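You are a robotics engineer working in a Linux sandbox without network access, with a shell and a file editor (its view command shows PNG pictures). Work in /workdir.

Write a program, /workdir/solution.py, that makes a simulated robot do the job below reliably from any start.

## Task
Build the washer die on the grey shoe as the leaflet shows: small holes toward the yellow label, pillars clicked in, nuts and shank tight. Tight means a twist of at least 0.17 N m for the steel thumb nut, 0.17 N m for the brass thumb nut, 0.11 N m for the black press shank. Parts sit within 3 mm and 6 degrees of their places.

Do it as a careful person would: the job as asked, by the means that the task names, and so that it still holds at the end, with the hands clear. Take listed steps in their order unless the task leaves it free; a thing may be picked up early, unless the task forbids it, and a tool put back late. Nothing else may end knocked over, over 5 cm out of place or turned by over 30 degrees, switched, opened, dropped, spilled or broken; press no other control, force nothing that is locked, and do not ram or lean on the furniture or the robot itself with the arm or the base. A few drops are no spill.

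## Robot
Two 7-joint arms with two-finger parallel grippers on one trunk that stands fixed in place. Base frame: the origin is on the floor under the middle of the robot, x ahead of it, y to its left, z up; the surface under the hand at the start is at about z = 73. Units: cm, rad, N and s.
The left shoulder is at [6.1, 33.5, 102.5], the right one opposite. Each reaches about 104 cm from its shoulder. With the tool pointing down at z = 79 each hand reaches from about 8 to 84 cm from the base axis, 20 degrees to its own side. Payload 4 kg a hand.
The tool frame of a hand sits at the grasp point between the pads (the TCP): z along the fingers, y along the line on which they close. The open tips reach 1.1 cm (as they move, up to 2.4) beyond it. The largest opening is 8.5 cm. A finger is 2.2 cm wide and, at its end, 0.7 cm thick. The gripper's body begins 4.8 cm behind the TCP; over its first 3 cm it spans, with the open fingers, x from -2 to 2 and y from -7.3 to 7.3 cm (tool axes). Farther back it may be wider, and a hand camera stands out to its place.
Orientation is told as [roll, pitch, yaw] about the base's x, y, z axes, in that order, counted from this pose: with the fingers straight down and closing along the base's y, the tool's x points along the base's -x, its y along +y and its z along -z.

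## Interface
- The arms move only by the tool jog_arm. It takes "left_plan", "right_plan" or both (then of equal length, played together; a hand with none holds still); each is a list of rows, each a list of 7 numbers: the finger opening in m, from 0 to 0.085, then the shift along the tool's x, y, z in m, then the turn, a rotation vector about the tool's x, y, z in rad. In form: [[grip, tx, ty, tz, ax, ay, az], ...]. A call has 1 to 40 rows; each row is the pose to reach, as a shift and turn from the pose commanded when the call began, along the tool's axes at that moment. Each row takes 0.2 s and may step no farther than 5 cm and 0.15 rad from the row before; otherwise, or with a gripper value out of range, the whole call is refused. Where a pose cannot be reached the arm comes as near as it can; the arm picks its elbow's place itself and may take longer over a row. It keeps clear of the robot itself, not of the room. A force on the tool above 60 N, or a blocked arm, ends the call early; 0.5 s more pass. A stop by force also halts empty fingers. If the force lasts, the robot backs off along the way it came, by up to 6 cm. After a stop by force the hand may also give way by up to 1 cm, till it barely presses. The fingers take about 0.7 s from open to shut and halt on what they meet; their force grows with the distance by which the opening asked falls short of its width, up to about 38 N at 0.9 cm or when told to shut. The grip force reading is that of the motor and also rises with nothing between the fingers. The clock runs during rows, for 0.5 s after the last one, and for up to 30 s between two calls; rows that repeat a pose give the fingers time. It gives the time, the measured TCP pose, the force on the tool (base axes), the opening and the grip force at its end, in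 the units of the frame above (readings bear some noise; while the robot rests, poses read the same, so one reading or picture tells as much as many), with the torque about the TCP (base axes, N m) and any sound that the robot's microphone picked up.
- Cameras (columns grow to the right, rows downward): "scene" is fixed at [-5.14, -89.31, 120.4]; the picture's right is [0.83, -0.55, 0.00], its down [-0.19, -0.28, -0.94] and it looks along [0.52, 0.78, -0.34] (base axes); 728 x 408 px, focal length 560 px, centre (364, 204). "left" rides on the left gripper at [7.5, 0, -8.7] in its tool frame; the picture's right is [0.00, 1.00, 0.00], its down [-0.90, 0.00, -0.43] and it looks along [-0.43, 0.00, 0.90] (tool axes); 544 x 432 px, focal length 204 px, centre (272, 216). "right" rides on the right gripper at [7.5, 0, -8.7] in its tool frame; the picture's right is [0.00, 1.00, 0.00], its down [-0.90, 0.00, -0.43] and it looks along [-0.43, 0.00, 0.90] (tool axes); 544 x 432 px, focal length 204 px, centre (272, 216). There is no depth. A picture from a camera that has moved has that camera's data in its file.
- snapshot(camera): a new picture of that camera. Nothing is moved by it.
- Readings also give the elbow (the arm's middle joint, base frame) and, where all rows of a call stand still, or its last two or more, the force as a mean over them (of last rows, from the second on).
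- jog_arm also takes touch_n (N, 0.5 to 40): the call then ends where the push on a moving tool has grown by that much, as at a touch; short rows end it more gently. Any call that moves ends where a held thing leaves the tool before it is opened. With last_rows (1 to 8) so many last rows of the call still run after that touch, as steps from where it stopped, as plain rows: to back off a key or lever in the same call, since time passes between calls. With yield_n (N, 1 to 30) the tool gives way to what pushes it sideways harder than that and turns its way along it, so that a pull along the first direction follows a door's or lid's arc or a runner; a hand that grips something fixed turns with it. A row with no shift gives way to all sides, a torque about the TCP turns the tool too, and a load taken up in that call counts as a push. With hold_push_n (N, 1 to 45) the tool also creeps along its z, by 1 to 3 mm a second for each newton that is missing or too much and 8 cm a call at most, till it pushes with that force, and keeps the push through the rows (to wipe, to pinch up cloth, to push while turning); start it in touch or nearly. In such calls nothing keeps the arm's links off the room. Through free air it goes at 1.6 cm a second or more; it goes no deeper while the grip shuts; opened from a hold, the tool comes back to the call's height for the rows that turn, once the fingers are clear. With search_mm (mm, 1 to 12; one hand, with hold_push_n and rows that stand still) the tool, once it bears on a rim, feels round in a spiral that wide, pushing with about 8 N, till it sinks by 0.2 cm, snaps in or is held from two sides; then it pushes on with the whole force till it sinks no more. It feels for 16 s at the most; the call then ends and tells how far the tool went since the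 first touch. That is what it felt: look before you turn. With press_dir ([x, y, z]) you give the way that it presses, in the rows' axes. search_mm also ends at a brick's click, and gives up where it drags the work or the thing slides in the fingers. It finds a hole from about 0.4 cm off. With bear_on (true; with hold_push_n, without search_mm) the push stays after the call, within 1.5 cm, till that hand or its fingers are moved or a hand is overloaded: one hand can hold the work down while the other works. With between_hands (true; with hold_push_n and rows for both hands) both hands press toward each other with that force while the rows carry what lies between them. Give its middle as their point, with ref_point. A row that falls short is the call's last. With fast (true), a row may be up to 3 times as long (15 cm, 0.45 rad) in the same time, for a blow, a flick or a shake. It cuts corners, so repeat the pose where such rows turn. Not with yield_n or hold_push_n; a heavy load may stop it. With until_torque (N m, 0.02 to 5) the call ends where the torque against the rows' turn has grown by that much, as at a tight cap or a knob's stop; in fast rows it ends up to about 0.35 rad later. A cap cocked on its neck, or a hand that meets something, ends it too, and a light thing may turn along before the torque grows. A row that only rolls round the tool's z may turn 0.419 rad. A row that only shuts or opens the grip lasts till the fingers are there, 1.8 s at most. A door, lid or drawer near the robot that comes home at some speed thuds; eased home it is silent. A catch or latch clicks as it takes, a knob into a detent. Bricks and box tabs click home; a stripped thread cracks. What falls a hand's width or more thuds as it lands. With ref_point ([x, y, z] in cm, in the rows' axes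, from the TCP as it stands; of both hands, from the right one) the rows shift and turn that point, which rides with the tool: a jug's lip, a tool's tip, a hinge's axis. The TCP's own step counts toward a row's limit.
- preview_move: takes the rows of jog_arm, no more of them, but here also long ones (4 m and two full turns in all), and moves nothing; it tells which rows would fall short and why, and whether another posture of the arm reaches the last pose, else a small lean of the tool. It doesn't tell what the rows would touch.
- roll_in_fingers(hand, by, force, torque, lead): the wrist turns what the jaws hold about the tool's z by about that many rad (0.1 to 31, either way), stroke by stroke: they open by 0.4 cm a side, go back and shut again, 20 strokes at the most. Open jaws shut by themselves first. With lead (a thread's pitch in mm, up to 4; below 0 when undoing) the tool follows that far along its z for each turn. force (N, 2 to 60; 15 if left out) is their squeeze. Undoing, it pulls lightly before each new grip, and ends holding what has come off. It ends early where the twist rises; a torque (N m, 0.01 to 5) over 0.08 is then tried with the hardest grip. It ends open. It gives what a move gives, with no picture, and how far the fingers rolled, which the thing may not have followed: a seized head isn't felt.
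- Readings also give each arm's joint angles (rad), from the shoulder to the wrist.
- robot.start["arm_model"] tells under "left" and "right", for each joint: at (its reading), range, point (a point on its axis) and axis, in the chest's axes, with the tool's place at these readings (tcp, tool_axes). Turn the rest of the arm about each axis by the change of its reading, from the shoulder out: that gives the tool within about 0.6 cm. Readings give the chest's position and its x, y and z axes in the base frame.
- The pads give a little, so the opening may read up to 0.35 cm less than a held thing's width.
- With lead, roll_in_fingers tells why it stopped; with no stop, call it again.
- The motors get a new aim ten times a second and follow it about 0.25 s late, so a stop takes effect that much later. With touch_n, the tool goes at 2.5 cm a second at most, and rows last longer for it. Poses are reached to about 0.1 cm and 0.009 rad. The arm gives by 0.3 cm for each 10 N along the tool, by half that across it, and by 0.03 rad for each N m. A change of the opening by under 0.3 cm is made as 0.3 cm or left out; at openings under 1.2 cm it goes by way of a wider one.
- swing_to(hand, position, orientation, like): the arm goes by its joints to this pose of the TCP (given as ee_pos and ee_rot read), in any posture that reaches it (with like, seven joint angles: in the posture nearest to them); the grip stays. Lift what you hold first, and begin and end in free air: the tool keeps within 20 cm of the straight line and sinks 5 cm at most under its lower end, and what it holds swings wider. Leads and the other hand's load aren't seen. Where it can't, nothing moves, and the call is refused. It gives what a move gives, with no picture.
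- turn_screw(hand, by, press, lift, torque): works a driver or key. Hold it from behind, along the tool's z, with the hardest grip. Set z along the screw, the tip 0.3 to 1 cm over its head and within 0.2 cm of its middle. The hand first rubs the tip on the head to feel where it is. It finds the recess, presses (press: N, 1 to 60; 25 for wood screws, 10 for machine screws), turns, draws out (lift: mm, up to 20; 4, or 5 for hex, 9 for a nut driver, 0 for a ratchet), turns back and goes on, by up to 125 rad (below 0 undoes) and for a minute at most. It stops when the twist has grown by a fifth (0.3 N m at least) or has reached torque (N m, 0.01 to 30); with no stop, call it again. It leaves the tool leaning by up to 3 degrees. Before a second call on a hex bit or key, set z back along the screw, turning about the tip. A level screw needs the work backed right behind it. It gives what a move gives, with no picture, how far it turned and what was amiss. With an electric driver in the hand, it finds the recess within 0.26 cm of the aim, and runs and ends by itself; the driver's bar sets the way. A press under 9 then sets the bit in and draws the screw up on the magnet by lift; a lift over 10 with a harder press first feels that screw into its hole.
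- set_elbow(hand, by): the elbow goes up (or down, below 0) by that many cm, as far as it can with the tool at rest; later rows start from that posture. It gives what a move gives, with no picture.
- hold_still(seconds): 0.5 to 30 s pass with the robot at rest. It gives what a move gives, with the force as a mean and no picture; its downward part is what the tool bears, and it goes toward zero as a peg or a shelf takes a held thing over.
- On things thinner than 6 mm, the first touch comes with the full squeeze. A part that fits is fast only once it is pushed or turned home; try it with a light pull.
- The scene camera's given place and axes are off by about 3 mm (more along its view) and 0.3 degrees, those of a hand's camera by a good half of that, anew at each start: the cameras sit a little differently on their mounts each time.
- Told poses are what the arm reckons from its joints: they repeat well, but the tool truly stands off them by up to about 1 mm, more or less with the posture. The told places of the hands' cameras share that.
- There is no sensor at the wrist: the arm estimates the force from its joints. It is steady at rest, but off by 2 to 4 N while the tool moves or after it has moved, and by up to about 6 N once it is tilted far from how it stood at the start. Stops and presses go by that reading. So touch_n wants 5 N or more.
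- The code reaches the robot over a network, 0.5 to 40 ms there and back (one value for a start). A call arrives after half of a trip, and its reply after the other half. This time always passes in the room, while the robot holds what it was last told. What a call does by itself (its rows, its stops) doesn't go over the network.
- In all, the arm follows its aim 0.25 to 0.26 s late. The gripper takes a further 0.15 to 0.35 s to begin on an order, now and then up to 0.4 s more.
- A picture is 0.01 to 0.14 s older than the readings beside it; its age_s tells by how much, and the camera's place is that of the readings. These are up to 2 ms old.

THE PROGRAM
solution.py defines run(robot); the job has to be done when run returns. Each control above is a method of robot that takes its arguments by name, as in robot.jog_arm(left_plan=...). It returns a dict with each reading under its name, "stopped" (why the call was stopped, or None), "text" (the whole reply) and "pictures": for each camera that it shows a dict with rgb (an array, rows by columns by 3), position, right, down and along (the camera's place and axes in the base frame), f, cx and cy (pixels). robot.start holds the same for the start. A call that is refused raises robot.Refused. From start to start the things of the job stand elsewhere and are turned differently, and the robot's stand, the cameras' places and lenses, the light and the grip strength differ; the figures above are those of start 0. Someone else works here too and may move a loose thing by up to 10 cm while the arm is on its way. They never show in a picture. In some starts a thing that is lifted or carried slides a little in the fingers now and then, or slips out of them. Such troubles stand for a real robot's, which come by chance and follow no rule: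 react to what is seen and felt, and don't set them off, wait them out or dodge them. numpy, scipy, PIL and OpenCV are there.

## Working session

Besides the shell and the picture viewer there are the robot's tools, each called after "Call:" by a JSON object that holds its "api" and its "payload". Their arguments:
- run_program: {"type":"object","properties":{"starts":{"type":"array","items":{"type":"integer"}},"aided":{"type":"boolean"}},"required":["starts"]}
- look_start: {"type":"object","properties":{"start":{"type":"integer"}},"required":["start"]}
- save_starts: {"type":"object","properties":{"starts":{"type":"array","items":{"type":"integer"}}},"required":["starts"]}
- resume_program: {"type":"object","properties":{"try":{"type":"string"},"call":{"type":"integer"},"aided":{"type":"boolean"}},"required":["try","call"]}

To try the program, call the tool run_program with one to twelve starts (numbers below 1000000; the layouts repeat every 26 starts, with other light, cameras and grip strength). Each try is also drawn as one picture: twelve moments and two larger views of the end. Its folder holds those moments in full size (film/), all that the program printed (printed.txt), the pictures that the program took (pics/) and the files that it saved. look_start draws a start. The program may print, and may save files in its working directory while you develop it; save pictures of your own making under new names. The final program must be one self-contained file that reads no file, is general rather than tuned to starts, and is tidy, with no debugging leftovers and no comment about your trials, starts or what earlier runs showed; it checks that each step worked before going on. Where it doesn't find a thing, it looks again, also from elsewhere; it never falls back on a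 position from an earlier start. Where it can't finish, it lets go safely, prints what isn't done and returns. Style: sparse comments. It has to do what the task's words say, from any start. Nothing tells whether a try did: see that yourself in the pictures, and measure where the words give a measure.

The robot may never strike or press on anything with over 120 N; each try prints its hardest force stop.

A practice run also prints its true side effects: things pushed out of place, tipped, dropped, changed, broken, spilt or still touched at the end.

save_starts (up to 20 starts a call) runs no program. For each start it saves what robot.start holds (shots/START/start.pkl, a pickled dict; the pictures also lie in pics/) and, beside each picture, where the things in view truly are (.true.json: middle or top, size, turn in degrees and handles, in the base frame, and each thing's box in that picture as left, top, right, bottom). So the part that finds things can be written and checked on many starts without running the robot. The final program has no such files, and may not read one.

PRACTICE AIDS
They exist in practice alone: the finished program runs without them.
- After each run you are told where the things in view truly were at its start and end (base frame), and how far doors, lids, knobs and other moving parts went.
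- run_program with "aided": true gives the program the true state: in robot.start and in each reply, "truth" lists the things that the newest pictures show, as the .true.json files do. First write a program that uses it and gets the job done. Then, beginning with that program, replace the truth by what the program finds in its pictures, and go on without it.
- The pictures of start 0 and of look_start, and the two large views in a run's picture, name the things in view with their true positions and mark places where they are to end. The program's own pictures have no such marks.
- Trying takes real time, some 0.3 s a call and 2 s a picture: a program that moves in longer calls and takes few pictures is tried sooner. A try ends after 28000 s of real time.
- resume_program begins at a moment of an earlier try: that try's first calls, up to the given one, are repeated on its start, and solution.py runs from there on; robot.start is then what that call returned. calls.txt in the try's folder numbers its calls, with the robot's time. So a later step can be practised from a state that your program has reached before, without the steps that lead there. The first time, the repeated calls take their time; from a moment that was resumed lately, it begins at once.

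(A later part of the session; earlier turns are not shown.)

```bash
cd /workdir && cat src/j_robot.py src/i_grasp.py
```

```text
# ---------------------------------------------------------------- moving and looking

AREA = (22, -64), (101, 58)


class Worker:
    """Moves the arms clear of the known things and keeps the scene up to date."""

    def __init__(self, robot):
        self.arms = [Arm(robot, 'left'), Arm(robot, 'right')]
        self.active = None
        self.scene = Scene()

    def use(self, arm):
        if self.active not in (None, arm):
            self.park(self.active)
        self.active = arm

    def park(self, arm):
        self.go(arm, vec(34, 46 * arm.kin.sign, 100), tool_axes(arm.kin.sign))

    def outline(self, arm, width=0.0):
        """Points on the hand and its load, in the tool's frame."""
        points = np.vstack(hand_points(round(max(arm.width, arm.grip, width), 1)))[::2]
        if arm.load:
            part = arm.load.part(np.zeros(3), np.eye(3))
            edges = part.world(part.solid.points)
            points = np.vstack([points, edges, edges - arm.load.slack * arm.axes[2]])
        return points

    def shortfall(self, points, p, R, gap):
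        """How much higher these points of a tool have to be to keep a gap over everything."""
        world = points @ R.T + p
        return max(0.0, (Relief(self.scene.things).at(world, 0.6) + gap - world[:, 2]).max())

    def open_hand(self, arm, width=OPEN):
        """Sets the empty fingers, first rising as far as they need for it."""
        if abs(arm.width - width) > 0.5:
            points = np.vstack([self.outline(arm), self.outline(arm, width)])
            rise = self.shortfall(points, arm.pos, arm.axes, 0.6)
            if rise:
                arm.lift(rise + 0.2)
            arm.fingers(width)

    def go(self, arm, p, R):
        """Rises, swings over and comes down, no higher than is needed to clear everything."""
        points, relief = self.outline(arm), Relief(self.scene.things)
        unseen = [k for k in self.scene.missing() if not (arm.load and arm.load.kind is k)]
        levels = [z for z in (3.5, 7.2, 12.7, 17, 24) if all(z > k.height + 1.5 for k in unseen)]

        def raised(p, R, level):
            rise = max(0, level - p[2] - (points @ R[2]).min())
            return next((p + UP * r for r in np.linspace(rise, 0, 9) if arm.kin.reaches(p + UP * r, R)), p)

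        def clearance(q0, legs):
            gap = np.inf
            for _, _, q1 in legs:
                for share in np.linspace(0, 1, 3 + int(np.abs(q1 - q0).max() / 0.06)):
                    tcp, tool = arm.kin.forward(q0 + share * (q1 - q0))[:2]
                    world = points @ tool.T + tcp
                    gap = min(gap, (world[:, 2] - relief.at(world, 1.0)).min())
                q0 = q1
            return gap

        best = 0.3, None, None
        for level, via in itertools.product(TABLE + vec(*levels), (False, True)):
            start, end = raised(arm.aim, arm.aim_axes, level), raised(p, R, level)
            q0, q1 = arm.kin.polish(arm.joints, start, arm.aim_axes), arm.kin.posture(end, R, arm.joints)[0]
            if q1 is None:
                continue
            stops = [(start, arm.aim_axes, q0), (end, R, arm.kin.polish(q1, end, R))]
            if via:
                inward = unit((arm.kin.shoulder - (start + end) / 2) * (1, 1, 0))
                q = (q0 + q1) / 2
                tool = arm.kin.forward(q)[1]
                middle = raised((start + end) / 2 + 8 * inward, tool, level + 2)
                stops.insert(1, (middle, tool, arm.kin.polish(q, middle, tool)))
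                if not arm.kin.reaches(middle, tool) or not arm.kin.within(stops[1][2]):
                    continue
            legs = [leg for a, b in zip(stops, stops[1:]) for leg in arm.legs(a[0], a[2], *b)]
            gap = clearance(q0, legs)
            if gap > best[0]:
                best = gap, start, legs
            if gap > 1.3:
                break
        _, start, legs = best
        if legs is None:
            raise Trouble(f'no clear way for the {arm.side} arm')
        if start[2] > arm.aim[2] + 0.2:
            arm.lift(start[2] - arm.pos[2], 3)
        for leg in legs:
            arm.swing(*leg)
        if arm.aim[2] > p[2] + 0.2:
            arm.move(p, step=3)

    def viewpoint(self, arm, point, distance, headings, relief):
        """The best clear pose from which the arm's camera looks down on a point: cost, place, axes."""
        options = []
        for heading, lean in itertools.product(headings, (0, -0.25, -0.5, -0.8, 0.25, 0.5)):
            R = tool_axes(heading, lean)
            ray = R @ vec(-0.34, 0, 0.94)
            p = point - distance * ray - R @ CAMERA
            if arm.kin.reaches(p + UP, R):
                options.append((abs(lean) + 3 * (1 + ray[2]), p, R))
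        best = np.inf, None, None
        for cost, p, R in sorted(options, key=lambda o: o[0]):
            world = np.vstack(hand_points(OPEN)) @ R.T + p
            if cost < best[0] and (world[:, 2] - relief.at(world, 1.5)).min() > 1.8:
                cost += 0.2 * arm.kin.posture(p, R, arm.joints)[1]
                best = min(best, (cost, p, R), key=lambda o: o[0])
        return best

    def look_at(self, point, distance=19, arms=None, heading=None):
        """A picture of a point, if possible from about this heading; None if no arm gets there."""
        relief = Relief(self.scene.things)
        headings = SPINS[::2] if heading is None else heading + vec(0, -0.5, 0.5)
        for reach in (distance, distance + 6, distance + 13):
            options = [(*self.viewpoint(arm, point, reach, headings, relief), arm)
                       for arm in arms or self.arms]
            cost, p, R, arm = min(options, key=lambda o: o[0] + 0.35 * (o[3] is not self.active))
            if p is not None:
                try:
                    self.use(arm)
                    self.open_hand(arm)
                    self.go(arm, p, R)
                    return arm.look()
                except Trouble as trouble:
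                    log('look failed', trouble)  #DBG
                    continue
        return None

    def look_round(self, point, count, distance=19):
        """Pictures of a point from several sides."""
        views = [self.look_at(point, distance)]
        first = 0 if views[0] is None else np.arctan2(*(point - views[0].eye)[1::-1])
        for turn_by in (1.8, -1.8, PI):
            if sum(v is not None for v in views) < count:
                views.append(self.look_at(point, distance, heading=first + turn_by))
        return [v for v in views if v is not None]

    def overview(self, height):
        """Pictures of the near table, taken from higher than anything on it."""
        views = []
        for arm in self.arms:
            self.park(arm)
        for arm in self.arms:
            self.use(arm)
            self.open_hand(arm)
            sign = arm.kin.sign
            rows = [(35, 0, (46, 30, 14, -2)), (52, sign * PI / 2, (-14, 1, 16, 31, 46)), (61, 0, (46, 32, 18, 6))]
            for x, yaw, ys in rows:
                R = tool_axes(yaw)
                for y in ys:
                    p = vec(x, sign * y - 2, height) - R @ CAMERA
                    if arm.kin.posture(p, R)[0] is not None:
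                        self.go(arm, p, R)
                        views.append(arm.look())
        return views

    def survey(self):
        scene, mounts = self.scene, [arm.mount for arm in self.arms]
        views = []
        for height in (102, 110):
            views += self.overview(height)
            if scene.find_fixtures(Plan(views, *AREA), mounts):
                break
        else:
            raise Stuck('the shoe with its label, or the board, was not found')
        log('fixtures', scene.things)  #DBG
        for arm in self.arms[::-1]:
            side = scene.shoe.middle + (0, -3 * arm.kin.sign, 0)
            views += [self.look_at(side, 27, [arm], a * arm.kin.sign) for a in (0, PI / 2, PI, -PI / 2)]
        views += self.far_side()
        views = [v for v in views if v is not None]
        calibrate([scene.shoe, scene.board], views, mounts)
        found = scene.find(Plan(views, *AREA))
        calibrate([t for t in scene.things if t.level and t.score > 0.55 or t is scene.shoe], views, mounts)
        log('mounts', np.round(mounts, 4).tolist(), scene.shoe)  #DBG
        self.make_sure(views, found)
        return views

    def far_side(self):
        relief, views = Relief(self.scene.things), []
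        for x, ys in ((78, (48, 32, 16, 0, -16, -32, -48)), (91, (-48, -32, -16, 0, 16, 32, 48))):
            for y in ys:
                around = vec(x, y, 0) + np.array([(0, 0, 0), (-6, 0, 0), (0, 6, 0), (0, -6, 0)])
                clear = around[relief.at(around, 2.0) < TABLE + 3]
                if len(clear):
                    views.append(self.look_at(clear[0] + UP * TABLE, 31))
        return views

    def make_sure(self, views, found, known=(), area=AREA):
        """Looks closely at faint new finds and at the likeliest places of what is missing."""
        scene, seen = self.scene, []
        for _ in range(3):
            faint = [t for t in scene.loose() if t.score < 0.47 and t not in known]
            for kind in scene.missing():
                likely = [t for t in found if t.kind is kind and t.score > 0.12 and not clash(t, scene.things)]
                faint += sorted(likely, key=lambda t: -t.score)[:2]
            log('faint', faint, 'missing', [k.name for k in scene.missing()])  #DBG
            fresh = []
            for thing in faint:
                if all(np.linalg.norm(thing.middle - p) > 4 for p in seen):
                    seen.append(thing.middle)
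                    fresh += self.look_round(thing.middle, 2, 21)
            if not fresh:
                return
            views += fresh
            scene.things = scene.others(*faint)
            found = scene.find(Plan(views, *area), faint)

    def search(self, near, kind, seated):
        """Looks for a part that is not where it was: round that place, in its seats, then everywhere."""
        scene, views = self.scene, []
        near = vec(*near[:2], TABLE + 1)
        ring = [near + 11 * rot_z(a)[0] for a in np.arange(5) * 2 * PI / 5]
        for span, least in ((15, 0.5), (24, 0.42), (200, 0.33)):
            if span == 15:
                views += self.look_round(near, 3, 27)
            elif span == 24:
                views += [self.look_at(np.clip(p, (28, -56, 0), (96, 54, 99)), 28) for p in ring]
            else:
                views += self.overview(104) + self.far_side()
            views = [v for v in views if v is not None]
            area = np.maximum(near[:2] - span, AREA[0]), np.minimum(near[:2] + span, AREA[1])
            self.forget_moved(views)
            known = list(scene.things)
            if seated and span == 15 and np.linalg.norm(near - scene.shoe.t) < 20:
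                views += self.look_round(np.mean([t.middle for t in seated], axis=0), 2, 21)
                scene.find_seated(seated, views)
            found = scene.find(Plan(views, *area))
            if not any(t.kind is kind and t.score > least for t in scene.others(*known)):
                faint = [t for t in scene.others(*known) if t.kind is kind]
                scene.things = scene.others(*faint)
                scene.find_fallen(kind, views, *area, max([least] + [t.score for t in faint]))
                scene.accept(faint, 0.3)
            log('search', span, scene.others(*known), 'missing', [k.name for k in scene.missing()])  #DBG
            self.make_sure(views, found if span > 24 else [], known, area)
            if not scene.missing([kind]):
                return

    def forget_moved(self, views, keep=None):
        """Drops the loose things that close pictures do not show any more, and gives them."""
        gone = []
        for thing in self.scene.loose():
            close = [v for v in nearest_views(views, thing.middle, 3) if np.linalg.norm(v.eye - thing.middle) < 29
                     and len(seen_edges(thing, v, self.scene.things)[0]) > 0.8 * len(thing.solid.edges(thing.local(v.eye))[0])]
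            if close and thing is not keep:
                trial = fit(thing.copy(), close, self.scene.things, (3, 2), (0.3, 0.3, 0))
                if agreement(trial, close, self.scene.things) < min(0.17, 0.25 * thing.score):
                    gone.append(thing)
        self.scene.things = self.scene.others(*gone)
        if gone:  #DBG
            log('gone', gone)  #DBG
        return gone


# ---------------------------------------------------------------- grasps

SPINS = np.arange(24) * PI / 12
MOST_LEAN = 1.0


def box_points(box, pitch):
    sides = [np.linspace(a, b, int(np.ceil(abs(b - a) / pitch)) + 1) for a, b in np.reshape(box, (3, 2))]
    p = np.stack(np.meshgrid(*sides), -1).reshape(-1, 3)
    return p[((p == p.min(0)) | (p == p.max(0))).any(1)]


@functools.lru_cache(None)
def hand_points(width):
    """Points on the fingers and on the rest of the hand, in the tool's frame."""
    y, tip = width / 2, tip_length(width)
    fingers = [(-1.1, 1.1, y, y + 0.7, tip - 0.6, tip), (-1.1, 1.1, y, y + 1.3, tip - 3.9, tip - 0.6)]
    body = [(-1.4, 1.4, y + 0.5, y + 3.1, tip - 5.5, tip - 3.9), (-1.9, 1.9, 0, y / 2 + 5, -7.8, -4.8),
            (-1.9, 1.9, 4, 7.1, -9.8, -6.3), (-3.8, 3.8, 0, 3.8, -14, -7.8), (6.3, 9.9, 0, 2.3, -12, -8.1),
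            (-5.3, -3, 0, 2, -12, -8.5)]
    wrist = [(-4.7, 4.7, 0, 4.7, -36, -14), (4.7, 8, 0, 4.5, -20, -16)]
    halves = ([box_points(b, 0.35) for b in fingers],
              [box_points(b, 0.9) for b in body] + [box_points(b, 2.4) for b in wrist])
    return [np.vstack(half + [p * (1, -1, 1) for p in half]) for half in halves]


def room(p, R, widths, relief):
    """The margin that the hand keeps when it comes straight down to a pose; 0 if it would touch."""
    fingers, body = (np.vstack([hand_points(round(w, 1))[k] for w in widths]) @ R.T + p for k in (0, 1))
    kept = 0
    for margin in (0.12, 0.35, 0.7):
        if (fingers[:, 2] < relief.at(fingers, margin) + 0.1).any():
            break
        if (body[:, 2] < relief.at(body, margin + 0.4) + 0.4).any():
            break
        kept = margin
    return kept


class Grasp:
    """The tool's pose in a part's frame, set by a point of the pads that lies on the part's axis."""

    def __init__(self, kind, slant, across, depth, height, cost, yaw=0.0):
        self.kind, self.slant, self.across, self.cost = kind, slant, across, cost
        self.R = tool_axes(yaw, slant)
        self.width, self.contact = 5.4, 1.0
        if kind.round:
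            z = np.arange(0.025, kind.height, 0.05)
            x, _, down = (np.outer(z - height, UP) @ self.R + (across, 0, -depth)).T
            radii = sum(r * ((z >= z0) & (z < z1)) for _, _, r, z0, z1 in kind.solid.rods)
            on_pads = (np.abs(x) < 1.1) & (down < 0) & (down > -3.7)
            self.width = 2 * radii[(np.abs(x) < 1.2) & (down < 0.1)].max(initial=0.4)
            self.contact = 0.05 * (on_pads & (2 * radii > self.width - 0.01)).sum()
        self.t = UP * height - self.R @ vec(across, 0, tip_length(self.width) - depth)
        self.low = height - depth * np.cos(slant) - 1.1 * np.sin(abs(slant)) + across * np.sin(slant)
        self.slack = 0.8 * min(3.5, kind.height - self.low)  # how far the part can slide down and stay held
        self.hover = max(2.5, self.slack + 0.8)

    def on(self, thing):
        return thing.world(self.t), thing.R @ self.R

    def part(self, p, R):
        """The part as it sits in a tool at this pose."""
        axes = R @ self.R.T
        return Thing(self.kind, axes, p - axes @ self.t)


@functools.lru_cache(None)
def grasps(kind):
    """All ways to hold a kind, the best first."""
    found = []
    if not kind.round:
        for yaw, slant, across in itertools.product((0, PI), (0, 0.2, -0.2, 0.35, -0.35), (0, 1, -1, 2, -2)):
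            height = kind.hold + (1.1 - across * np.sign(slant)) * np.sin(abs(slant))
            found.append(Grasp(kind, slant, across, 0, height, 5 * abs(slant) + abs(across), yaw))
            if not slant:
                found.append(Grasp(kind, 0, across, 0, kind.height - 0.48, 1.5 + abs(across), yaw))
        return sorted(found, key=lambda g: g.cost)
    for across, rise in itertools.product((0, 0.35, -0.35, 0.7, -0.7), (0, 0.3, -0.3, -1.0)):
        if 0.15 <= kind.hold + rise <= kind.height - 0.35:
            found.append(Grasp(kind, 0, across, 0, kind.hold + rise, 3 * abs(across) + 2 * abs(rise)))
    pads = [(0.5, 0.3), (0.3, 0.7), (0, 0.3), (-0.3, 0.25), (-0.7, 0.25)]
    for slant, sign in itertools.product((0.25, 0.5, 0.68, 0.85, 1.2, PI / 2, 1.9, 2.4), (1, -1)):
        for n, (forward, depth) in enumerate(pads):
            heights = [kind.hold + depth * np.cos(slant) + (1.1 - forward) * np.sin(slant), 0.62 * kind.height]
            if slant > 1:
                heights = kind.height * (vec(0.5, 0.72, 0.3, 0.92) if slant < 2 else vec(0.35))
            for m, height in enumerate(heights):
                cost = 0.5 + 2.5 * slant + 0.15 * n + 0.5 * m
                found.append(Grasp(kind, sign * slant, sign * forward, depth, height, cost))
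    for grasp in found:
        grasp.cost += 1.5 * max(0, 0.8 - grasp.contact)
    return sorted((g for g in found if g.contact > 0.29), key=lambda g: g.cost)


def stances(thing):
    """The poses of a part that are the same to look at; in the first its y axis is level."""
    if not thing.kind.round:
        return [thing.spun(a) for a in ((0, PI) if thing.kind is TOP else (0,))]
    ends = [thing, thing.reversed()] if thing.kind.two_ended else [thing]
    ends = [t for t in ends if t.R[2, 2] > -0.5 or not t.kind.two_ended]
    return [t.spun(a + (np.arctan2(t.R[2, 1], t.R[2, 0]) if abs(t.R[2, 2]) < 0.999 else -t.yaw))
            for t in ends for a in SPINS]


def best_stance(arm, grasp, poses, relief, rise, play):
    """Of a part's poses the one at which the arm holds it best: cost, pose, room for the fingers."""
    best = np.inf, None, 0
    for pose in poses:
        p, R = grasp.on(pose)
        if R[2, 2] > -np.cos(MOST_LEAN) or abs(R[2, 1]) > 0.55:
            continue
        if not (arm.kin.reaches(p, R) and arm.kin.reaches(p + UP * rise, R)):
            continue
        cost, gap = np.inf, 0
        for wider in play:
            margin = room(p, R, (grasp.width, min(OPEN, grasp.width + wider)), relief)
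            if margin:
                cost, gap = min((cost, gap), (2.5 * (0.7 - margin) + 0.6 * (play[0] - wider) + 4 * abs(R[2, 1]), wider))
            if margin == 0.7:
                break
        if cost < best[0]:
            low, comfort = arm.kin.posture(p, R)
            high, more = arm.kin.posture(p + UP * rise, R, low)
            cost += 0.5 * (comfort + more)
            if cost < best[0] and np.abs(low - high).max() < 1.0:
                best = cost, pose, gap
    return best
```

```bash
cd /workdir && cat src/l_job.py
```

```text
# ---------------------------------------------------------------- the job

def spiral(n):
    """The nth shift (x, y, turn) of a search that starts dense and widens."""
    r = 0.035 * np.sqrt(n) * (1 + (n / 25) ** 2)
    return r * vec(np.cos(2.4 * n), np.sin(2.4 * n), np.sin(1.3 * n) / 12)


def apart(a, b):
    """The most that a point of a part moves between two poses."""
    return np.linalg.norm(a.world(a.solid.points) - b.world(a.solid.points), axis=1).max()


def held_pose(part, view, axes, pads):
    """Fits a part that is held between pads: as it was taken, or slid and swung between them."""
    def rated(trial, penalty, shift, spin):
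        fit(trial, [view], (), (5, 3, 2, 1.5), shift, spin, axes)
        trial.score = agreement(trial, [view]) - penalty
        return trial

    if part.kind.round:
        trials = [rated(Thing(part.kind, part.R, part.t + axes[:, 0] * x), 0.15 * bool(x), (0.3, 0.1, 0), (0, 0, 0))
                  for x in (0, 0.45, -0.45, 0.9)]
    else:
        trials = [rated(part.copy(), 0, (0.3, 0.1, 0), (0, 0, 0.004))]
        for angle, slide in itertools.product((0, 0.08, -0.08), (0, 0.5)):
            R = turn(axes[:, 1] * angle)
            trial = Thing(part.kind, R @ part.R, pads + R @ (part.t - pads) - UP * slide)
            if apart(rated(trial, 0.04, (0.3, 0.1, 0.3), (0.002, 0.06, 0.004)), trials[0]) > 0.18:
                trials.append(trial)
    return max(trials, key=lambda t: t.score)


class Job(Planner):
    def __init__(self, robot):
        super().__init__(robot)
        self.steps = leaflet_steps()
        self.lost = []

    def miss(self, thing, why):
        self.scene.refute(thing)
        raise Lost(why, thing.kind, thing.middle)

    def locate(self, move):
        """Measures the part from over it; False if the plan has to be made anew."""
        arm, thing, scene = move.arm, move.thing, self.scene
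        others, views = scene.others(thing), [arm.look()]
        seen = fit(thing.copy(), views, others, (8, 5, 3, 2, 1.5))
        seen.score = likeness(seen, views, others)
        log('  seen', seen, 'moved', seen.middle - thing.middle)  #DBG
        note('pick', arm, seen)  #DBG
        if seen.score < 0.22 or np.linalg.norm(seen.middle - thing.middle) > 0.7:
            self.miss(thing, 'is not where it was')
        if not thing.kind.round and thing.kind is not TOP:
            twin = face_holes(seen, views, others)
            if twin is not seen:
                thing.R, thing.t = twin.R, twin.t
                return False
        move.stance = move.stance.carried(thing, seen)
        gone = [t for t in self.forget_moved(views, thing) if np.linalg.norm(t.middle - thing.middle) < 18]
        self.lost += [(t.middle, t.kind) for t in gone]
        return not gone

    def pick(self, move):
        arm, grasp, scene = move.arm, move.grasp, self.scene
        self.use(arm)
        p, R = grasp.on(move.stance)
        self.open_hand(arm, min(OPEN, grasp.width + 4))
        self.go(arm, p + UP * LOOK_RISE, R)
        if not self.locate(move):
            return False
        p, R = grasp.on(move.stance)
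        top = move.thing.world(move.thing.solid.points)[:, 2].max()
        tips = p[2] + (hand_points(round(grasp.width, 1))[0] @ R[2]).min()
        arm.move(p + UP * min(LOOK_RISE, top + 0.7 - tips), R, grip=grasp.width + move.play, rest=2)
        scene.things.remove(move.thing)
        if not arm.lower(p[2], 0.4):
            arm.lift(5)
            self.miss(move.thing, 'could not be reached')
        arm.fingers(0)
        if abs(arm.width - grasp.width) > (0.4 if move.seat else 0.55):
            arm.fingers(max(arm.width, grasp.width) + move.play)
            arm.lift(5)
            self.miss(move.thing, 'was not between the fingers')
        arm.load = copy.copy(grasp)
        arm.load.t = grasp.t + grasp.R @ ((arm.pos - p) @ R * (1, 0, 1))
        log('  gripped', arm.width, 'off', (arm.pos - p) @ R)  #DBG
        note('grip', arm, arm.look())  #DBG
        arm.lift(2.5, 0.7)
        return True

    def regard(self, arm, view, least):
        """Corrects where the load is thought to sit in the fingers; gives by how much."""
        part = arm.load.part(arm.pos, arm.axes)
        seen = held_pose(part, view, arm.axes, arm.pos + arm.axes[:, 2] * (tip_length(arm.width) - 0.5))
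        moved = apart(seen, part)
        log('  held: moved', moved, (seen.middle - part.middle) @ arm.axes, 'spin', np.degrees(Rotation.from_matrix(seen.R @ part.R.T).as_rotvec() @ arm.axes), 'score', seen.score)  #DBG
        note('hold', arm, seen)  #DBG
        if moved < least or seen.score < 0.22:
            return 0.0
        arm.load.R, arm.load.t = seen.R.T @ arm.axes, seen.local(arm.pos)
        return moved

    def let_go(self, arm, thing, width):
        arm.ease()
        arm.load = None
        self.scene.things.append(thing)
        arm.fingers(max(arm.width, width))
        tips = arm.pos[2] + (hand_points(round(arm.width, 1))[0] @ arm.axes[2]).min()
        arm.lift(max(0, thing.world(thing.solid.points)[:, 2].max() - tips) + 2, 1)

    def set_down(self, arm, target, release):
        p, R = arm.load.on(target)
        self.go(arm, p + UP * (arm.load.hover + 0.4), R)
        if not target.kind.round and self.regard(arm, arm.look(), 0.3):
            p, R = arm.load.on(target)
            arm.move(p + UP * 3, R)
        if arm.lower(p[2] + 0.5, 0.4):
            arm.lower(p[2] - 0.35, 0.1, 5)
        log('  set', target.kind.name, arm.pos - p)  #DBG
        if arm.pos[2] > p[2] + arm.load.slack + 0.5:
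            self.shunned.append(vec(*target.middle[:2], TABLE))
            arm.lift(2)
            raise Trouble('the spot is not free')
        thing = Thing(target.kind, target.R, target.t + (arm.pos - p) * (1, 1, 0))
        thing.score = 1
        self.let_go(arm, thing, arm.load.width + release)

    def put_aside(self, arm):
        """Stands what the arm holds on a free spot."""
        part = arm.load.part(arm.pos, arm.axes)
        spots, relief = self.free_spots(part, [arm]), Relief(self.scene.things)
        for attitudes in (flat(15, 2 * PI), [R @ part.R for R in flat(15, 2 * PI)]):
            _, target, release = self.best_spot(arm, arm.load, part, attitudes, spots, relief)
            if target is not None:
                return self.set_down(arm, target, release)
        raise Stuck(f'there is no place for the {part.kind.name}')

    def take_aim(self, arm, seat, target):
        """Measures the load and the work in one picture; gives the load's place as seen from there."""
        p, R = arm.load.on(target)
        p = p + UP * (seat.entry + arm.load.hover)
        if not seat.kind.round:
            side = self.scene.shoe.R[:, 1]
            p += 6 * side * np.sign(side @ (arm.kin.shoulder - p))
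            p += UP * self.shortfall(self.outline(arm), p, R, 1.5)
        self.go(arm, p, R)
        forced_drop(arm, seat)  #DBG
        view = arm.look()
        moved = self.regard(arm, view, 0.12 if seat.kind.round else 0)
        if seat.kind.round and moved > (0.2 if seat.torque else 0.33):
            raise Trouble(f'the {seat.kind.name} is off the middle of the fingers')
        base = next(t for t in self.scene.things if t.kind is seat.base)
        others = self.scene.others(base) + [arm.load.part(arm.pos, arm.axes)]
        seen = fit(base.copy(), [view], others, (3, 2, 1.5, 1.5), (0.15, 0.15, 0), (0, 0, 0.003))
        log('  base: moved', seen.t - base.t, 'yaw', np.degrees(seen.yaw - base.yaw), 'agr', agreement(seen, [view], others))  #DBG
        return target.carried(base, seen) if agreement(seen, [view], others) > 0.3 else target

    def feel_in(self, arm, seat, target):
        """Lowers the load to where it can be let go, hopping round about where it is caught; False if it stays so."""
        def pose(shift, height):
            p, R = arm.load.on(target.spun(shift[2] * (not kind.round)))
            return p + vec(*shift[:2], height), R

        def left():
            part = arm.load.part(arm.pos, arm.axes)
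            return part.t[2] - target.t[2] + (not kind.round) * 0.7 * part.solid.radius * abs(part.R[2, 0])

        kind, goal, slack = seat.kind, max(seat.catch, seat.stop(arm.load)), arm.load.slack
        centre, hops, rocking = np.zeros(3), 0, False
        arm.move(*pose(centre, max(left(), seat.entry + arm.load.hover)), rest=1)
        arm.lower(pose(centre, seat.entry + 0.25)[0][2], 0.3)
        centre[2] = wrap(target.yaw - arm.load.part(arm.pos, arm.axes).yaw)
        shift, level = centre, left()
        mouth = seat.entry if level < seat.entry + 0.38 else level  # higher when the load has slid down
        for _ in range(90 if mouth == seat.entry or not seat.torque else 0):
            depth = mouth - level
            rocking = not kind.round and depth > 0.3 and (hops % 4 == 2 or rocking and not hops)
            if rocking:
                arm.move(*pose(centre, level), step=0.2)
                arm.rock(target.R[:, 0])
                shift = centre
            elif kind in RINGS and hops in (3, 12):
                arm.move(*pose(centre, level + 0.18), step=0.2)
                arm.feel_round()
                arm.ease()
                shift = (arm.pos - pose(np.zeros(3), 0)[0]) * (1, 1, 0)
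            elif hops:
                lifted, shift = pose(shift, level + 0.18), centre + spiral(hops)
                arm.follow([lifted] * 2 + [pose(shift, level + h) for h in (0.18, 0.18, -0.06, -0.3, -0.3)])
            elif kind.round and depth > 0.4:
                arm.lower(pose(shift, goal - 0.2)[0][2])
            else:
                arm.move(*pose(shift, max(goal - 0.2, level - (0.7 if depth > 1.2 else 0.32))), step=0.16, rest=1)
            if not kind.round:
                self.regard(arm, arm.look(), 0.15)
            height = left()
            log('  feel', hops, 'rock' if rocking else '', 'left', height, 'xy', (arm.pos - pose(np.zeros(3), 0)[0])[:2], 'yaw', np.degrees(wrap(arm.load.part(arm.pos, arm.axes).yaw - target.yaw)))  #DBG
            if height < goal + (min(0.16, 0.09 + 0.015 * hops) if seat.torque or seat.rim else 0.2):
                return True
            if height < level - 0.13:
                level, centre, hops = height, shift, 0
                continue
            level, hops = level if hops else height, hops + 1
            if hops > 6 and not seat.torque and level < min(goal + slack + 0.3, mouth - 0.5):
                arm.move(*pose(centre, level - 1.0), step=0.2, rest=2)
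                return True
            if hops > (28 if mouth == seat.entry else 13):
                break
        arm.move(*pose(centre, level + 0.2), step=0.2)
        arm.lift(max(seat.entry + arm.load.hover - level, seat.entry + 0.8), 0.4)
        return False

    def insert(self, move):
        arm, seat = move.arm, move.seat
        for each in self.arms:
            each.clicks = 0
        seat.fell_in = False
        if not self.feel_in(arm, seat, self.take_aim(arm, seat, move.target)):
            for below in self.steps[max(0, [seat in step for step in self.steps].index(True) - 1)]:
                below.done = below.done and below.kind is PILLAR
            raise Trouble(f'the {seat.kind.name} did not go in')
        tight = not seat.torque or self.tighten(arm, seat)
        self.let_go(arm, seat.fill(self.scene.shoe), move.grasp.width + move.release)
        if not tight:
            self.unseat(seat, 'did not come tight')

    def tighten(self, arm, seat):
        """Screws the load home; True if the twist rose to the torque after the whole thread."""
        arm.load, thread, rolled = None, 2 * PI * 10 * seat.catch / seat.pitch, 0.0
        for _ in range(9):
            rolled += arm.roll(30, lead=seat.pitch, torque=seat.torque)
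            if 'rose to the torque' in arm.text:
                if rolled > 0.65 * thread:
                    return True
                rolled -= arm.roll(-rolled - 1, lead=-seat.pitch, force=40)
            elif rolled > thread + 45:
                break
        return False

    def push(self, thing, force, more=0.0):
        """Presses on a part's top with the shut finger tips; gives its height over its place before and after."""
        p, relief = thing.world(UP * (thing.kind.height + tip_length(0))), Relief(self.scene.things)
        nearest = min(self.arms, key=lambda a: np.linalg.norm(a.kin.shoulder - self.scene.shoe.t))
        options = [(arm.kin.posture(p + UP * 2, R, arm.joints)[1] + 3 * (arm is not nearest), arm, R)
                   for arm in self.arms for R in map(tool_axes, SPINS) if room(p + UP * 0.3, R, (0,), relief)]
        cost, arm, R = min(options, key=lambda o: o[0], default=(np.inf, None, None))
        if cost == np.inf:
            raise Stuck(f'the fingers cannot press on the {thing.kind.name}')
        self.use(arm)
        self.open_hand(arm, 0)
        self.go(arm, p + UP * 2, R)
        arm.lower(p[2] - 0.5, 0.2)
        before = arm.pos[2] - p[2]
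        arm.press(force, more)
        arm.lower(p[2] - 0.5, 0.2)
        after = arm.pos[2] - p[2]
        log('  pushed', before, after)  #DBG
        arm.lift(3)
        return before, after

    def sits(self, thing, views):
        """Whether the pictures show the part in its place."""
        others = self.scene.others(thing)
        seen = fit(thing.copy(), views, others, (4, 3, 2, 1.5), (0.08, 0.08, 0.3), (0.05, 0.05, 0.01))
        score = max(agreement(seen, [v], others) for v in views) if views else 0
        log('  sits', thing.kind.name, seen.middle - thing.middle, 'tilt', np.degrees(seen.tilt), 'agr', score)  #DBG
        return score > 0.3 and np.linalg.norm(seen.middle - thing.middle) < 0.28 and seen.tilt < 0.1

    def secure(self, seat):
        """Presses a part home if it needs that, and checks it."""
        thing = seat.thing
        if thing.kind is PILLAR:
            for more in (0, 8, 8):
                before, after = self.push(thing, seat.push, more)
                if any(arm.clicks for arm in self.arms) or (after < 0.1 and before - after > 0.08):
                    break
            else:
                self.unseat(seat, 'did not click in')
        elif seat.push and self.push(thing, seat.push)[1] > 0.25:
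            self.unseat(seat, 'stands proud')
        self.open_hand(self.active)
        view = self.active.look()
        note('seated', self.active, thing)  #DBG
        if not self.sits(thing, [view]) and not self.sits(thing, self.look_round(thing.middle, 3)):
            self.unseat(seat, 'is not in its place')
        seat.done = True

    def unseat(self, seat, why):
        thing, seat.thing = seat.thing, None
        self.scene.things.remove(thing)
        raise Lost(why, thing.kind, thing.middle)

    def seek(self, near, kind, seats):
        """Searches for a part, also in those of the seats that are meant for it."""
        places = [seat.pose(self.scene.shoe) for seat in seats if seat.kind is kind and not seat.thing]
        self.search(near, kind, [Thing(kind, t.R, t.t + UP * seats[0].catch) for t in places])

    def advance(self, seats):
        """Does the next thing that these seats need."""
        scene, kind = self.scene, seats[0].kind
        parts = [t for t in scene.loose() if t.kind is kind]
        fallen = [(s, t) for s in seats for t in parts if not s.thing and not s.fell_in and s.takes(t, scene.shoe)]
        if self.active.load:
            self.put_aside(self.active)
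        elif self.lost:
            self.seek(*self.lost.pop(), seats)
        elif fallen:
            seat, thing = fallen[0]
            seat.fell_in = True
            scene.things = scene.others(thing) + [seat.fill(scene.shoe)]
        elif any(seat.thing for seat in seats):
            self.secure(next(seat for seat in seats if seat.thing))
        elif not parts:
            self.seek(scene.shoe.t, kind, seats)
            if not any(t.kind is kind for t in scene.loose()):
                raise Stuck(f'the {kind.name} was not found')
        elif (move := self.next_move(seats)) is None:
            if len(scene.doubts(parts[0])) > 1:
                raise Stuck(f'there is no way to take the {kind.name}')
            self.miss(parts[0], 'seems out of reach')
        else:
            log('MOVE', move.thing, move.arm.side, 'seat' if move.seat else move.target, 'cost', move.cost, 'slant', move.grasp.slant, 'across', move.grasp.across, 'low', move.grasp.low, 'play', move.play)  #DBG
            if self.pick(move):
                if move.seat:
                    self.insert(move)
                else:
                    self.set_down(move.arm, move.target, move.release)

    def build(self):
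        self.survey()
        log('SCENE', *self.scene.things, sep='\n  ')  #DBG
        turns = collections.Counter()
        while todo := [seat for step in self.steps for seat in step if not seat.done]:
            checkpoint(self)  #DBG
            kind = todo[0].kind
            turns[kind] += 1
            if turns[kind] > 18 * kind.count:
                raise Stuck(f'the {kind.name} went wrong too often')
            try:
                self.advance([seat for seat in todo if seat.kind is kind])
            except Lost as lost:
                log('LOST', lost)  #DBG
                self.lost.append((lost.near, lost.kind))
            except Trouble as trouble:
                log('TROUBLE', trouble)  #DBG
                continue

    def clear_away(self):
        for arm in sorted(self.arms, key=lambda a: a is not self.active):
            for _ in range(3):
                with contextlib.suppress(Trouble, Stuck):
                    if arm.load:
                        self.put_aside(arm)
            with contextlib.suppress(Trouble):
                self.park(arm)


def run(robot):
    job = Job(robot)
    try:
        job.build()
    except (Trouble, Stuck) as trouble:
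        print('Stopped:', trouble)
    finally:
        job.clear_away()
    undone = [seat.kind.name for step in job.steps for seat in step if not seat.done]
    print('Not done: ' + ', '.join(undone) if undone else 'The die is built.')
```

```bash
cd /workdir && cat src/k_plan.py src/z_dbg.py
```

```text
# ---------------------------------------------------------------- planning

@dataclasses.dataclass(eq=False)
class Seat:
    """A part's place in the shoe's frame, and how the part gets there."""

    kind: Kind
    x: float
    y: float
    z: float
    entry: float  # how far over its place the part first meets the work
    base: Kind = SHOE  # what it is lined up with
    rim: float = 0.0  # a surface that the fingers must stay above
    catch: float = 0.0  # how far over its place a thread or a snap holds it up
    push: float = 0.0
    torque: float = 0.0
    pitch: float = 1.25
    thing: Thing = None
    done: bool = False
    fell_in: bool = False

    def pose(self, shoe):
        return Thing(self.kind, shoe.R, shoe.world(vec(self.x, self.y, self.z)))

    def fill(self, shoe):
        self.thing = self.pose(shoe)
        self.thing.fitted = True
        return self.thing

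    def takes(self, thing, shoe):
        """Whether a part lies in this seat, or so that a push will put it there."""
        place = self.pose(shoe)
        off, R = place.local(thing.middle) - thing.solid.middle, place.R.T @ thing.R
        upright = (abs(R[2, 2]) if self.kind.two_ended else R[2, 2]) > 0.99
        in_line = self.kind.round or (abs(R[0, 0]) if self.kind is TOP else R[0, 0]) > 0.99
        low = -0.3 < off[2] < (0.8 if self.push else 0.3)
        return thing.kind is self.kind and not self.torque and upright and in_line and low and np.hypot(*off[:2]) < 0.25

    def stop(self, grasp):
        """How far over its place the part has to be let go."""
        return max(0.0, self.rim + 0.12 - self.z - grasp.low)


def leaflet_steps():
    def both(kind, x, *args, **options):
        return [Seat(kind, side * x, 0, *args, **options) for side in (1, -1)]

    return [[Seat(DIE, 0, 0, 2.2, 3.1)],
            [Seat(LARGE_RING, 0, LARGE_Y, 2.2, 1.2, DIE, rim=3.4, push=12)],
            [Seat(SMALL_RING, 0, SMALL_Y, 2.2, 1.2, DIE, rim=3.4, push=12)],
            [Seat(STRIPPER, 0, 0, 3.4, 1.9)],
            both(STEEL_NUT, STUD_X, 4.4, 1.0, catch=0.75, torque=0.24),
            both(PILLAR, PILLAR_X, 0.6, 1.6, catch=0.13, push=45),
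            both(SPRING, PILLAR_X, 2.2, 8.4),
            both(BUSH, PILLAR_X, 6.2, 4.4),
            [Seat(HOLDER, 0, 0, 6.8, 3.35)],
            [Seat(LARGE_PUNCH, 0, LARGE_Y, 3.9, 4.1, HOLDER, rim=8.0)],
            [Seat(SMALL_PUNCH, 0, SMALL_Y, 3.9, 4.1, HOLDER, rim=8.0)],
            [Seat(SPACER, 0, 0, 8.0, 3.0, HOLDER)],
            [Seat(TOP, 0, 0, 8.8, 2.2, HOLDER)],
            both(BRASS_NUT, STUD_X, 10.0, 1.0, TOP, catch=0.75, torque=0.24),
            [Seat(SHANK, 0, 0, 9.08, 0.92, TOP, catch=0.47, torque=0.16, pitch=1.5)]]


@dataclasses.dataclass
class Move:
    cost: float
    arm: Arm
    grasp: Grasp
    thing: Thing
    stance: Thing
    play: float
    target: Thing
    release: float
    seat: Seat = None


LOOK_RISE = 6.5
PICK_PLAY = (1.8, 1.1, 0.6)
RELEASE_PLAY = (0.9, 0.5)


class Planner(Worker):
    """Chooses which arm takes which part, how, and where to."""

    def __init__(self, robot):
        super().__init__(robot)
        self.shunned = []

    def plan_fitting(self, thing, seat):
        """The best way to take a part straight to its seat; None if there is none."""
        relief, best = Relief(self.scene.others(thing)), None
        sources, targets = stances(thing), stances(seat.pose(self.scene.shoe))
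        for grasp in grasps(thing.kind):
            stop = seat.stop(grasp)
            if best and grasp.cost > best.cost - 0.3:
                break
            if abs(grasp.slant) > thing.kind.slant or stop > min(1.4, seat.entry - 0.35):
                continue
            if seat.torque and (grasp.across or grasp.low < 0.3):
                continue
            above = [Thing(t.kind, t.R, t.t + UP * stop) for t in targets]
            for arm in self.arms:
                rise = seat.entry + grasp.hover - stop
                there, target, release = best_stance(arm, grasp, above, relief, rise, RELEASE_PLAY)
                if target is not None:
                    target = Thing(target.kind, target.R, target.t - UP * stop)
                    here, stance, play = best_stance(arm, grasp, sources, relief, LOOK_RISE, PICK_PLAY)
                    cost = grasp.cost + here + there + 0.2 * (arm is not self.active)
                    if stance is not None and (best is None or cost < best.cost):
                        best = Move(cost, arm, grasp, thing, stance, play, target, release, seat)
        return best

    def free_spots(self, thing, takers):
        """Roomy places on the table that these arms reach from straight above, the handiest first."""
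        grid = np.stack(np.meshgrid(np.arange(34, 64, 2.0), np.arange(-40, 41, 2.0), [TABLE]), -1).reshape(-1, 3)
        space = np.min([np.minimum.reduce([t.distance(grid + UP * h, False) for h in (0.5, 2.5)])
                        for t in self.scene.others(thing)], axis=0) - (0 if thing.kind.round else thing.solid.radius - 3)
        reach = np.min([np.linalg.norm((grid - arm.kin.shoulder)[:, :2], axis=1) for arm in takers], axis=0)
        cost = 3 * np.maximum(0, 9 - space) + 0.1 * np.linalg.norm(grid - thing.middle, axis=1)
        cost += 0.1 * np.linalg.norm(grid - self.scene.shoe.t, axis=1) + np.maximum(0, reach - 60)
        good = (space > 3.5) & (reach < 66)
        spots = []
        for spot in grid[good][np.argsort(cost[good])]:
            if all(np.linalg.norm(spot - s) > 7 for s in spots + self.shunned):
                spots.append(spot)
        return spots[:5]

    def plan_setting(self, thing, takers):
        """The best way to stand a part on a free spot, or else to lay it there."""
        relief, kind = Relief(self.scene.others(thing)), thing.kind
        spots = self.free_spots(thing, takers)
        ways = [(thing, flat(15, 2 * PI))]
        if kind.round and thing.tilt > 1:
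            ways.append((thing, [R @ rot_y(PI / 2) @ rot_z(a) for R in flat(30, 2 * PI) if R[0, 0] < -0.4
                                 for a in (0, PI)]))
        elif not thing.level:
            ways += [(thing.righted(share), ways[0][1]) for share in (0.35, 0.7, 1)]
        for source, attitudes in ways:
            best, sources = None, stances(source)
            for grasp, arm in itertools.product(grasps(kind), self.arms):
                if best and grasp.cost > best.cost - 1.0:
                    break
                here, stance, play = best_stance(arm, grasp, sources, relief, LOOK_RISE, PICK_PLAY)
                if stance is not None:
                    there, target, release = self.best_spot(arm, grasp, thing, attitudes, spots, relief)
                    cost = grasp.cost + here + there
                    if target is not None and (best is None or cost < best.cost):
                        best = Move(cost, arm, grasp, thing, stance, play, target, release)
            if best:
                return best
        return None

    def best_spot(self, arm, grasp, thing, attitudes, spots, relief):
        kind = thing.kind
        for n, spot in enumerate(spots):
            poses = [Thing(kind, R, spot - UP * (kind.solid.points @ R[2]).min()) for R in attitudes]
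            poses = poses if kind.round else [t for t in poses if not clash(t, self.scene.others(thing))]
            cost, target, release = best_stance(arm, grasp, poses, relief, 4, RELEASE_PLAY)
            if target is not None:
                return cost + 0.3 * n, target, release
        return np.inf, None, 0

    def in_the_way(self, thing, seat):
        """A loose part that lies on this one or on its seat."""
        seated = seat.pose(self.scene.shoe)
        for other in self.scene.loose():
            p = other.world(other.solid.points)
            for below in (thing, seated) if other is not thing else ():
                flat_p = np.c_[p[:, :2], np.full(len(p), below.middle[2])]
                over = below.distance(flat_p, False) < (0.3 if below is seated else -0.1)
                if over.any() and (p[over, 2].min() > below.middle[2] if below is thing else p[:, 2].max() > seated.t[2]):
                    return other
        return None

    def next_move(self, seats):
        """Fits a part if that can be done in one go, else moves it, or what hinders it, to a free spot."""
        things = [t for t in self.scene.loose() if t.kind is seats[0].kind]
        blocker = self.in_the_way(things[0], seats[0])
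        if blocker is None or len(things) > 1:
            direct = [self.plan_fitting(t, s) for t in things for s in seats
                      if t.level and self.in_the_way(t, s) is None]
            if any(direct):
                return min(filter(None, direct), key=lambda m: m.cost)
        if blocker:
            return self.plan_setting(blocker, self.arms)
        over = seats[0].pose(self.scene.shoe).t + UP * (seats[0].entry + seats[0].kind.hold + 5)
        takers = [arm for arm in self.arms if arm.kin.reaches(over, DOWN)] or self.arms
        moves = [self.plan_setting(t, takers) for t in things]
        if any(moves):
            return min(filter(None, moves), key=lambda m: m.cost)
        near = sorted((t for t in self.scene.loose() if t not in things),
                      key=lambda t: np.linalg.norm(t.middle - things[0].middle))
        return next(filter(None, (self.plan_setting(t, self.arms) for t in near[:3]
                                  if np.linalg.norm(t.middle - things[0].middle) < 14)), None)


import os, pickle, time
np.set_printoptions(precision=2, suppress=True, linewidth=170)
_RUN = os.path.basename(os.path.dirname(os.getcwd())) == 'runs'
_LOG = open('log.txt', 'w') if _RUN else None
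_T0 = time.time()
def log(*a, **k):
    print(*[round(float(x), 2) if isinstance(x, (float, np.floating)) else x for x in a], file=_LOG, flush=True, **k)
_N = [0]
_NOTES = []
def trace(arm, name, args):
    _N[0] += 1
    extra = [l for l in arm.text.split('\n') if not l.startswith(('left_', 'right_', 'chest', 'time', 'left j', 'right j'))]
    log(f'    #{_N[0]} {time.time()-_T0:.0f}s', arm.side[0], name[:5], {k: v for k, v in args.items() if k in ('touch_n', 'hold_push_n', 'search_mm', 'by', 'torque', 'lead')} or '', arm.pos, 'F', arm.extra[0], 'T', arm.extra[1], 'w', arm.width, 't', round(arm.extra[3]), ' | '.join(extra).replace('the force on the tool changed by as much as was asked; the commanded pose now lies on the row\'s line, as far along as the tool got', 'touch'))
def note_view(arm, view, reply):
    picture = reply['pictures'][arm.side]
    _N[0] += 1
    view.n = _N[0]
    log(f'    #{_N[0]} look', arm.side, view.eye)
    _dump(('view', _N[0], arm.side, arm.width, {k: v for k, v in picture.items() if k != 'rgb'}, reply.get('truth'), arm.pos, arm.axes))
def _dump(x):
    if _RUN:
        with open('notes.pkl', 'ab') as f: pickle.dump(x, f)
def _pack(t): return (t.kind.name, t.R, t.t, t.score, t.fitted)
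def note(what, arm, x):
    held = _pack(arm.load.part(arm.pos, arm.axes)) if arm.load else None
    thing = x if isinstance(x, Thing) else x[1] if isinstance(x, tuple) else None
    _dump((what, _N[0], arm.side, arm.pos, arm.axes, arm.mount.copy(), held, thing and _pack(thing), [_pack(t) for t in _JOB[0].scene.things] if _JOB else []))
_JOB = []
def checkpoint(job):
    _JOB[:] = [job]
    log('  checkpoint', _N[0], 'rss', resource.getrusage(0).ru_maxrss // 1024)
    _dump(('state', _N[0], [_pack(t) for t in job.scene.things], [a.mount.copy() for a in job.arms], [[(s.thing is not None, s.done) for s in step] for step in job.steps], job.active and job.active.side, [(a.aim, a.aim_axes, a.grip, a.clicks, a.load and dict(vars(a.load), kind=a.load.kind.name)) for a in job.arms], [(p, k.name) for p, k in job.lost]))
def read_notes(folder):
    out = []
    with open(f'{folder}/notes.pkl', 'rb') as f:
        while True:
            try: out.append(pickle.load(f))
            except EOFError: return out
_K = {k.name: k for k in PLATES + ROUNDS + (SHOE, BOARD, LEAFLET)}
def unpack(x):
    t = Thing(_K[x[0]], x[1], x[2]); t.score, t.fitted = x[3:5]
    return t
def restore(job):
    _JOB[:] = [job]
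    if job.arms[0].robot.start['time'] < 1: return False
    folder, n = open('/workdir/resume.txt').read().split()
    _, _N[0], things, mounts, done, side, arms, lost = [x for x in read_notes(f'/workdir/runs/{folder}') if x[0] == 'state' and x[1] == int(n)][0]
    job.scene.things = [unpack(t) for t in things]; job.scene.shoe, job.scene.board = job.scene.things[:2]
    job.lost = [(p, _K[k]) for p, k in lost]
    for a, m, st in zip(job.arms, mounts, arms):
        a.mount += m; a.aim, a.aim_axes, a.grip, a.clicks = st[:4]
        if st[4]:
            a.load = Grasp.__new__(Grasp); vars(a.load).update(st[4], kind=_K[st[4]['kind']])
        if a.side == side: job.active = a
    fitted = [t for t in job.scene.things if t.fitted]
    for step, d in zip(job.steps, done):
        for s, (x, s.done) in zip(step, d):
            if x: s.thing = min((t for t in fitted if t.kind is s.kind), key=lambda t: np.linalg.norm(t.t - s.pose(job.scene.shoe).t))
    return True
_survey = Worker.survey
Worker.survey = lambda job: restore(job) or _survey(job)
import resource
_START = int(os.getcwd().split('start')[-1]) if _RUN else -1
_DROPS = {0: [DIE, LARGE_RING, SMALL_RING, STRIPPER, STEEL_NUT], 3: [PILLAR, SPRING, BUSH], 7: [HOLDER, LARGE_PUNCH, SMALL_PUNCH], 9: [SPACER, TOP, BRASS_NUT, SHANK]}.get(_START, [])
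def forced_drop(arm, seat):
    if seat.kind in _DROPS:
        _DROPS.remove(seat.kind); log('FORCED DROP', seat.kind.name)
        g = np.random.default_rng(_START + _N[0]); load = arm.load
        arm.move(arm.aim + np.r_[g.normal(0, 0.8, 2), 0.5], rest=1)
        arm.move(grip=arm.width + 1.0, rest=3); arm.move(grip=0, rest=3)
```

```bash
cd /workdir && cat ev.sh; for s in 1 4 5 6 10 11 12; do echo "== $s"; W=170 ./ev.sh 014_start$s | head -30; done
```

```text
#!/bin/bash
# ev.sh RUN : trouble events with the call number before them
awk '/^    #/{n=$1} /^(LOST|TROUBLE|FORCED|search|gone|refused|look failed|  fallen|  seated)/{print n, substr($0,1,W)}' W=${W:-200} /workdir/runs/$1/log.txt
== 1
#156 LOST the large die ring slipped out
#164 search 15 [<large die ring [61.2  -7.08 74.5 ] tilt 0 yaw -0.0 s 0.72>] missing []
#331 LOST the steel thumb nut slipped out
#338 search 15 [<steel thumb nut [36.5  -0.74 73.7 ] tilt 0 yaw 0.0 s 0.70>] missing []
#821 LOST the brass thumb nut slipped out
#828 search 15 [<brass thumb nut [ 40.27 -31.08  73.7 ] tilt 0 yaw 0.0 s 0.55>] missing []
#839 LOST the brass thumb nut slipped out
#847 search 15 [<brass thumb nut [ 44.89 -23.    74.2 ] tilt 90 yaw -12.6 s 0.70>] missing []
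#924 LOST the press shank slipped out
#932   fallen [<press shank [56.59 -4.17 76.84] tilt 158 yaw 179.5 s 0.17>, <press shank [56.34 -4.19 76.35] tilt 17 yaw -0.4 s 0.15>, <press shank [56.37 -3.7  75.49] tilt 23
#932 search 15 [] missing ['press shank']
#942 search 24 [<press shank [27.14  2.45 74.2 ] tilt 90 yaw -133.1 s 0.73>] missing []
== 4
== 5
== 6
#181 LOST the large die ring slipped out
#189 search 15 [<large die ring [ 34.18 -21.23  73.6 ] tilt 0 yaw 0.0 s 0.74>] missing []
== 10
#134 LOST the die plate was not between the fingers
#145   seated? [<die plate [62.23  9.04 75.73] tilt 0 yaw -90.0 s 0.01>]
#145 search 15 [<die plate [50.06 22.41 73.6 ] tilt 0 yaw 150.1 s 0.60>] missing []
#191 LOST the large die ring slipped out
#199 search 15 [<large die ring [ 62.76 -28.57  74.5 ] tilt 0 yaw -0.0 s 0.78>] missing []
#208 LOST the large die ring slipped out
#216 search 15 [<large die ring [ 62.81 -28.51  74.5 ] tilt 0 yaw -0.0 s 0.79>] missing []
#479 TROUBLE the guide pillar did not go in
#542 LOST the die spring slipped out
#555   seated? [<die spring [62.25  1.03 77.13] tilt 0 yaw -90.0 s 0.00>, <die spring [62.24 17.03 77.14] tilt 0 yaw -90.0 s -0.00>]
#555 search 15 [<die spring [70.28  1.48 75.  ] tilt 0 yaw -0.0 s 0.80>] missing []
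#584 gone [<small punch [56.53  6.58 75.43] tilt 0 yaw -0.0 s 0.34>]
#595   fallen [<small punch [56.56  6.63 75.41] tilt 1 yaw -0.5 s 0.37>, <small punch [56.56  6.62 75.41] tilt 0 yaw -0.0 s 0.36>, <small punch [57.14  6.46 75.7 ] tilt 17 yaw
#595 search 15 [<small punch [56.56  6.61 75.43] tilt 0 yaw -0.0 s 0.36>] missing []
#604 gone [<small punch [56.56  6.61 75.43] tilt 0 yaw -0.0 s 0.37>]
#615   fallen [<small punch [56.55  6.63 75.39] tilt 1 yaw -0.0 s 0.35>, <small punch [56.96  6.45 75.39] tilt 10 yaw -0.5 s 0.27>, <small punch [56.81  6.21 75.71] tilt 13 ya
#615 search 15 [<small punch [56.55  6.62 75.43] tilt 0 yaw -0.0 s 0.35>] missing []
#624 gone [<small punch [56.54  6.61 75.44] tilt 0 yaw -0.0 s 0.36>]
#635   fallen [<small punch [56.54  6.63 75.39] tilt 1 yaw -0.0 s 0.33>, <small punch [56.54  6.63 75.39] tilt 1 yaw -0.5 s 0.32>, <small punch [56.72  6.28 75.48] tilt 10 yaw
#635 search 15 [<small punch [56.52  6.6  75.43] tilt 0 yaw -0.0 s 0.32>] missing []
#839 LOST the spacer plate slipped out
#850   seated? [<spacer plate [62.26  9.01 80.82] tilt 0 yaw -90.0 s 0.00>]
#850 search 15 [<spacer plate [50.79  5.44 73.4 ] tilt 0 yaw -24.4 s 0.73>] missing []
#950 LOST the brass thumb nut slipped out
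#962   seated? [<brass thumb nut [62.24 13.03 84.36] tilt 0 yaw -90.0 s 0.00>]
#962 search 15 [<brass thumb nut [47.94  2.33 73.7 ] tilt 0 yaw -0.0 s 0.75>] missing []
#1043 LOST the press shank slipped out
#1056   seated? [<press shank [62.24  9.01 85.2 ] tilt 0 yaw -90.0 s 0.00>]
#1056 search 15 [<press shank [53.15 -5.83 74.2 ] tilt 90 yaw -176.0 s 0.63>] missing []
== 11
== 12
#228 LOST the stripper plate was not between the fingers
#235 search 15 [<stripper plate [44.75 35.79 73.5 ] tilt 0 yaw -132.0 s 0.77>] missing []
```

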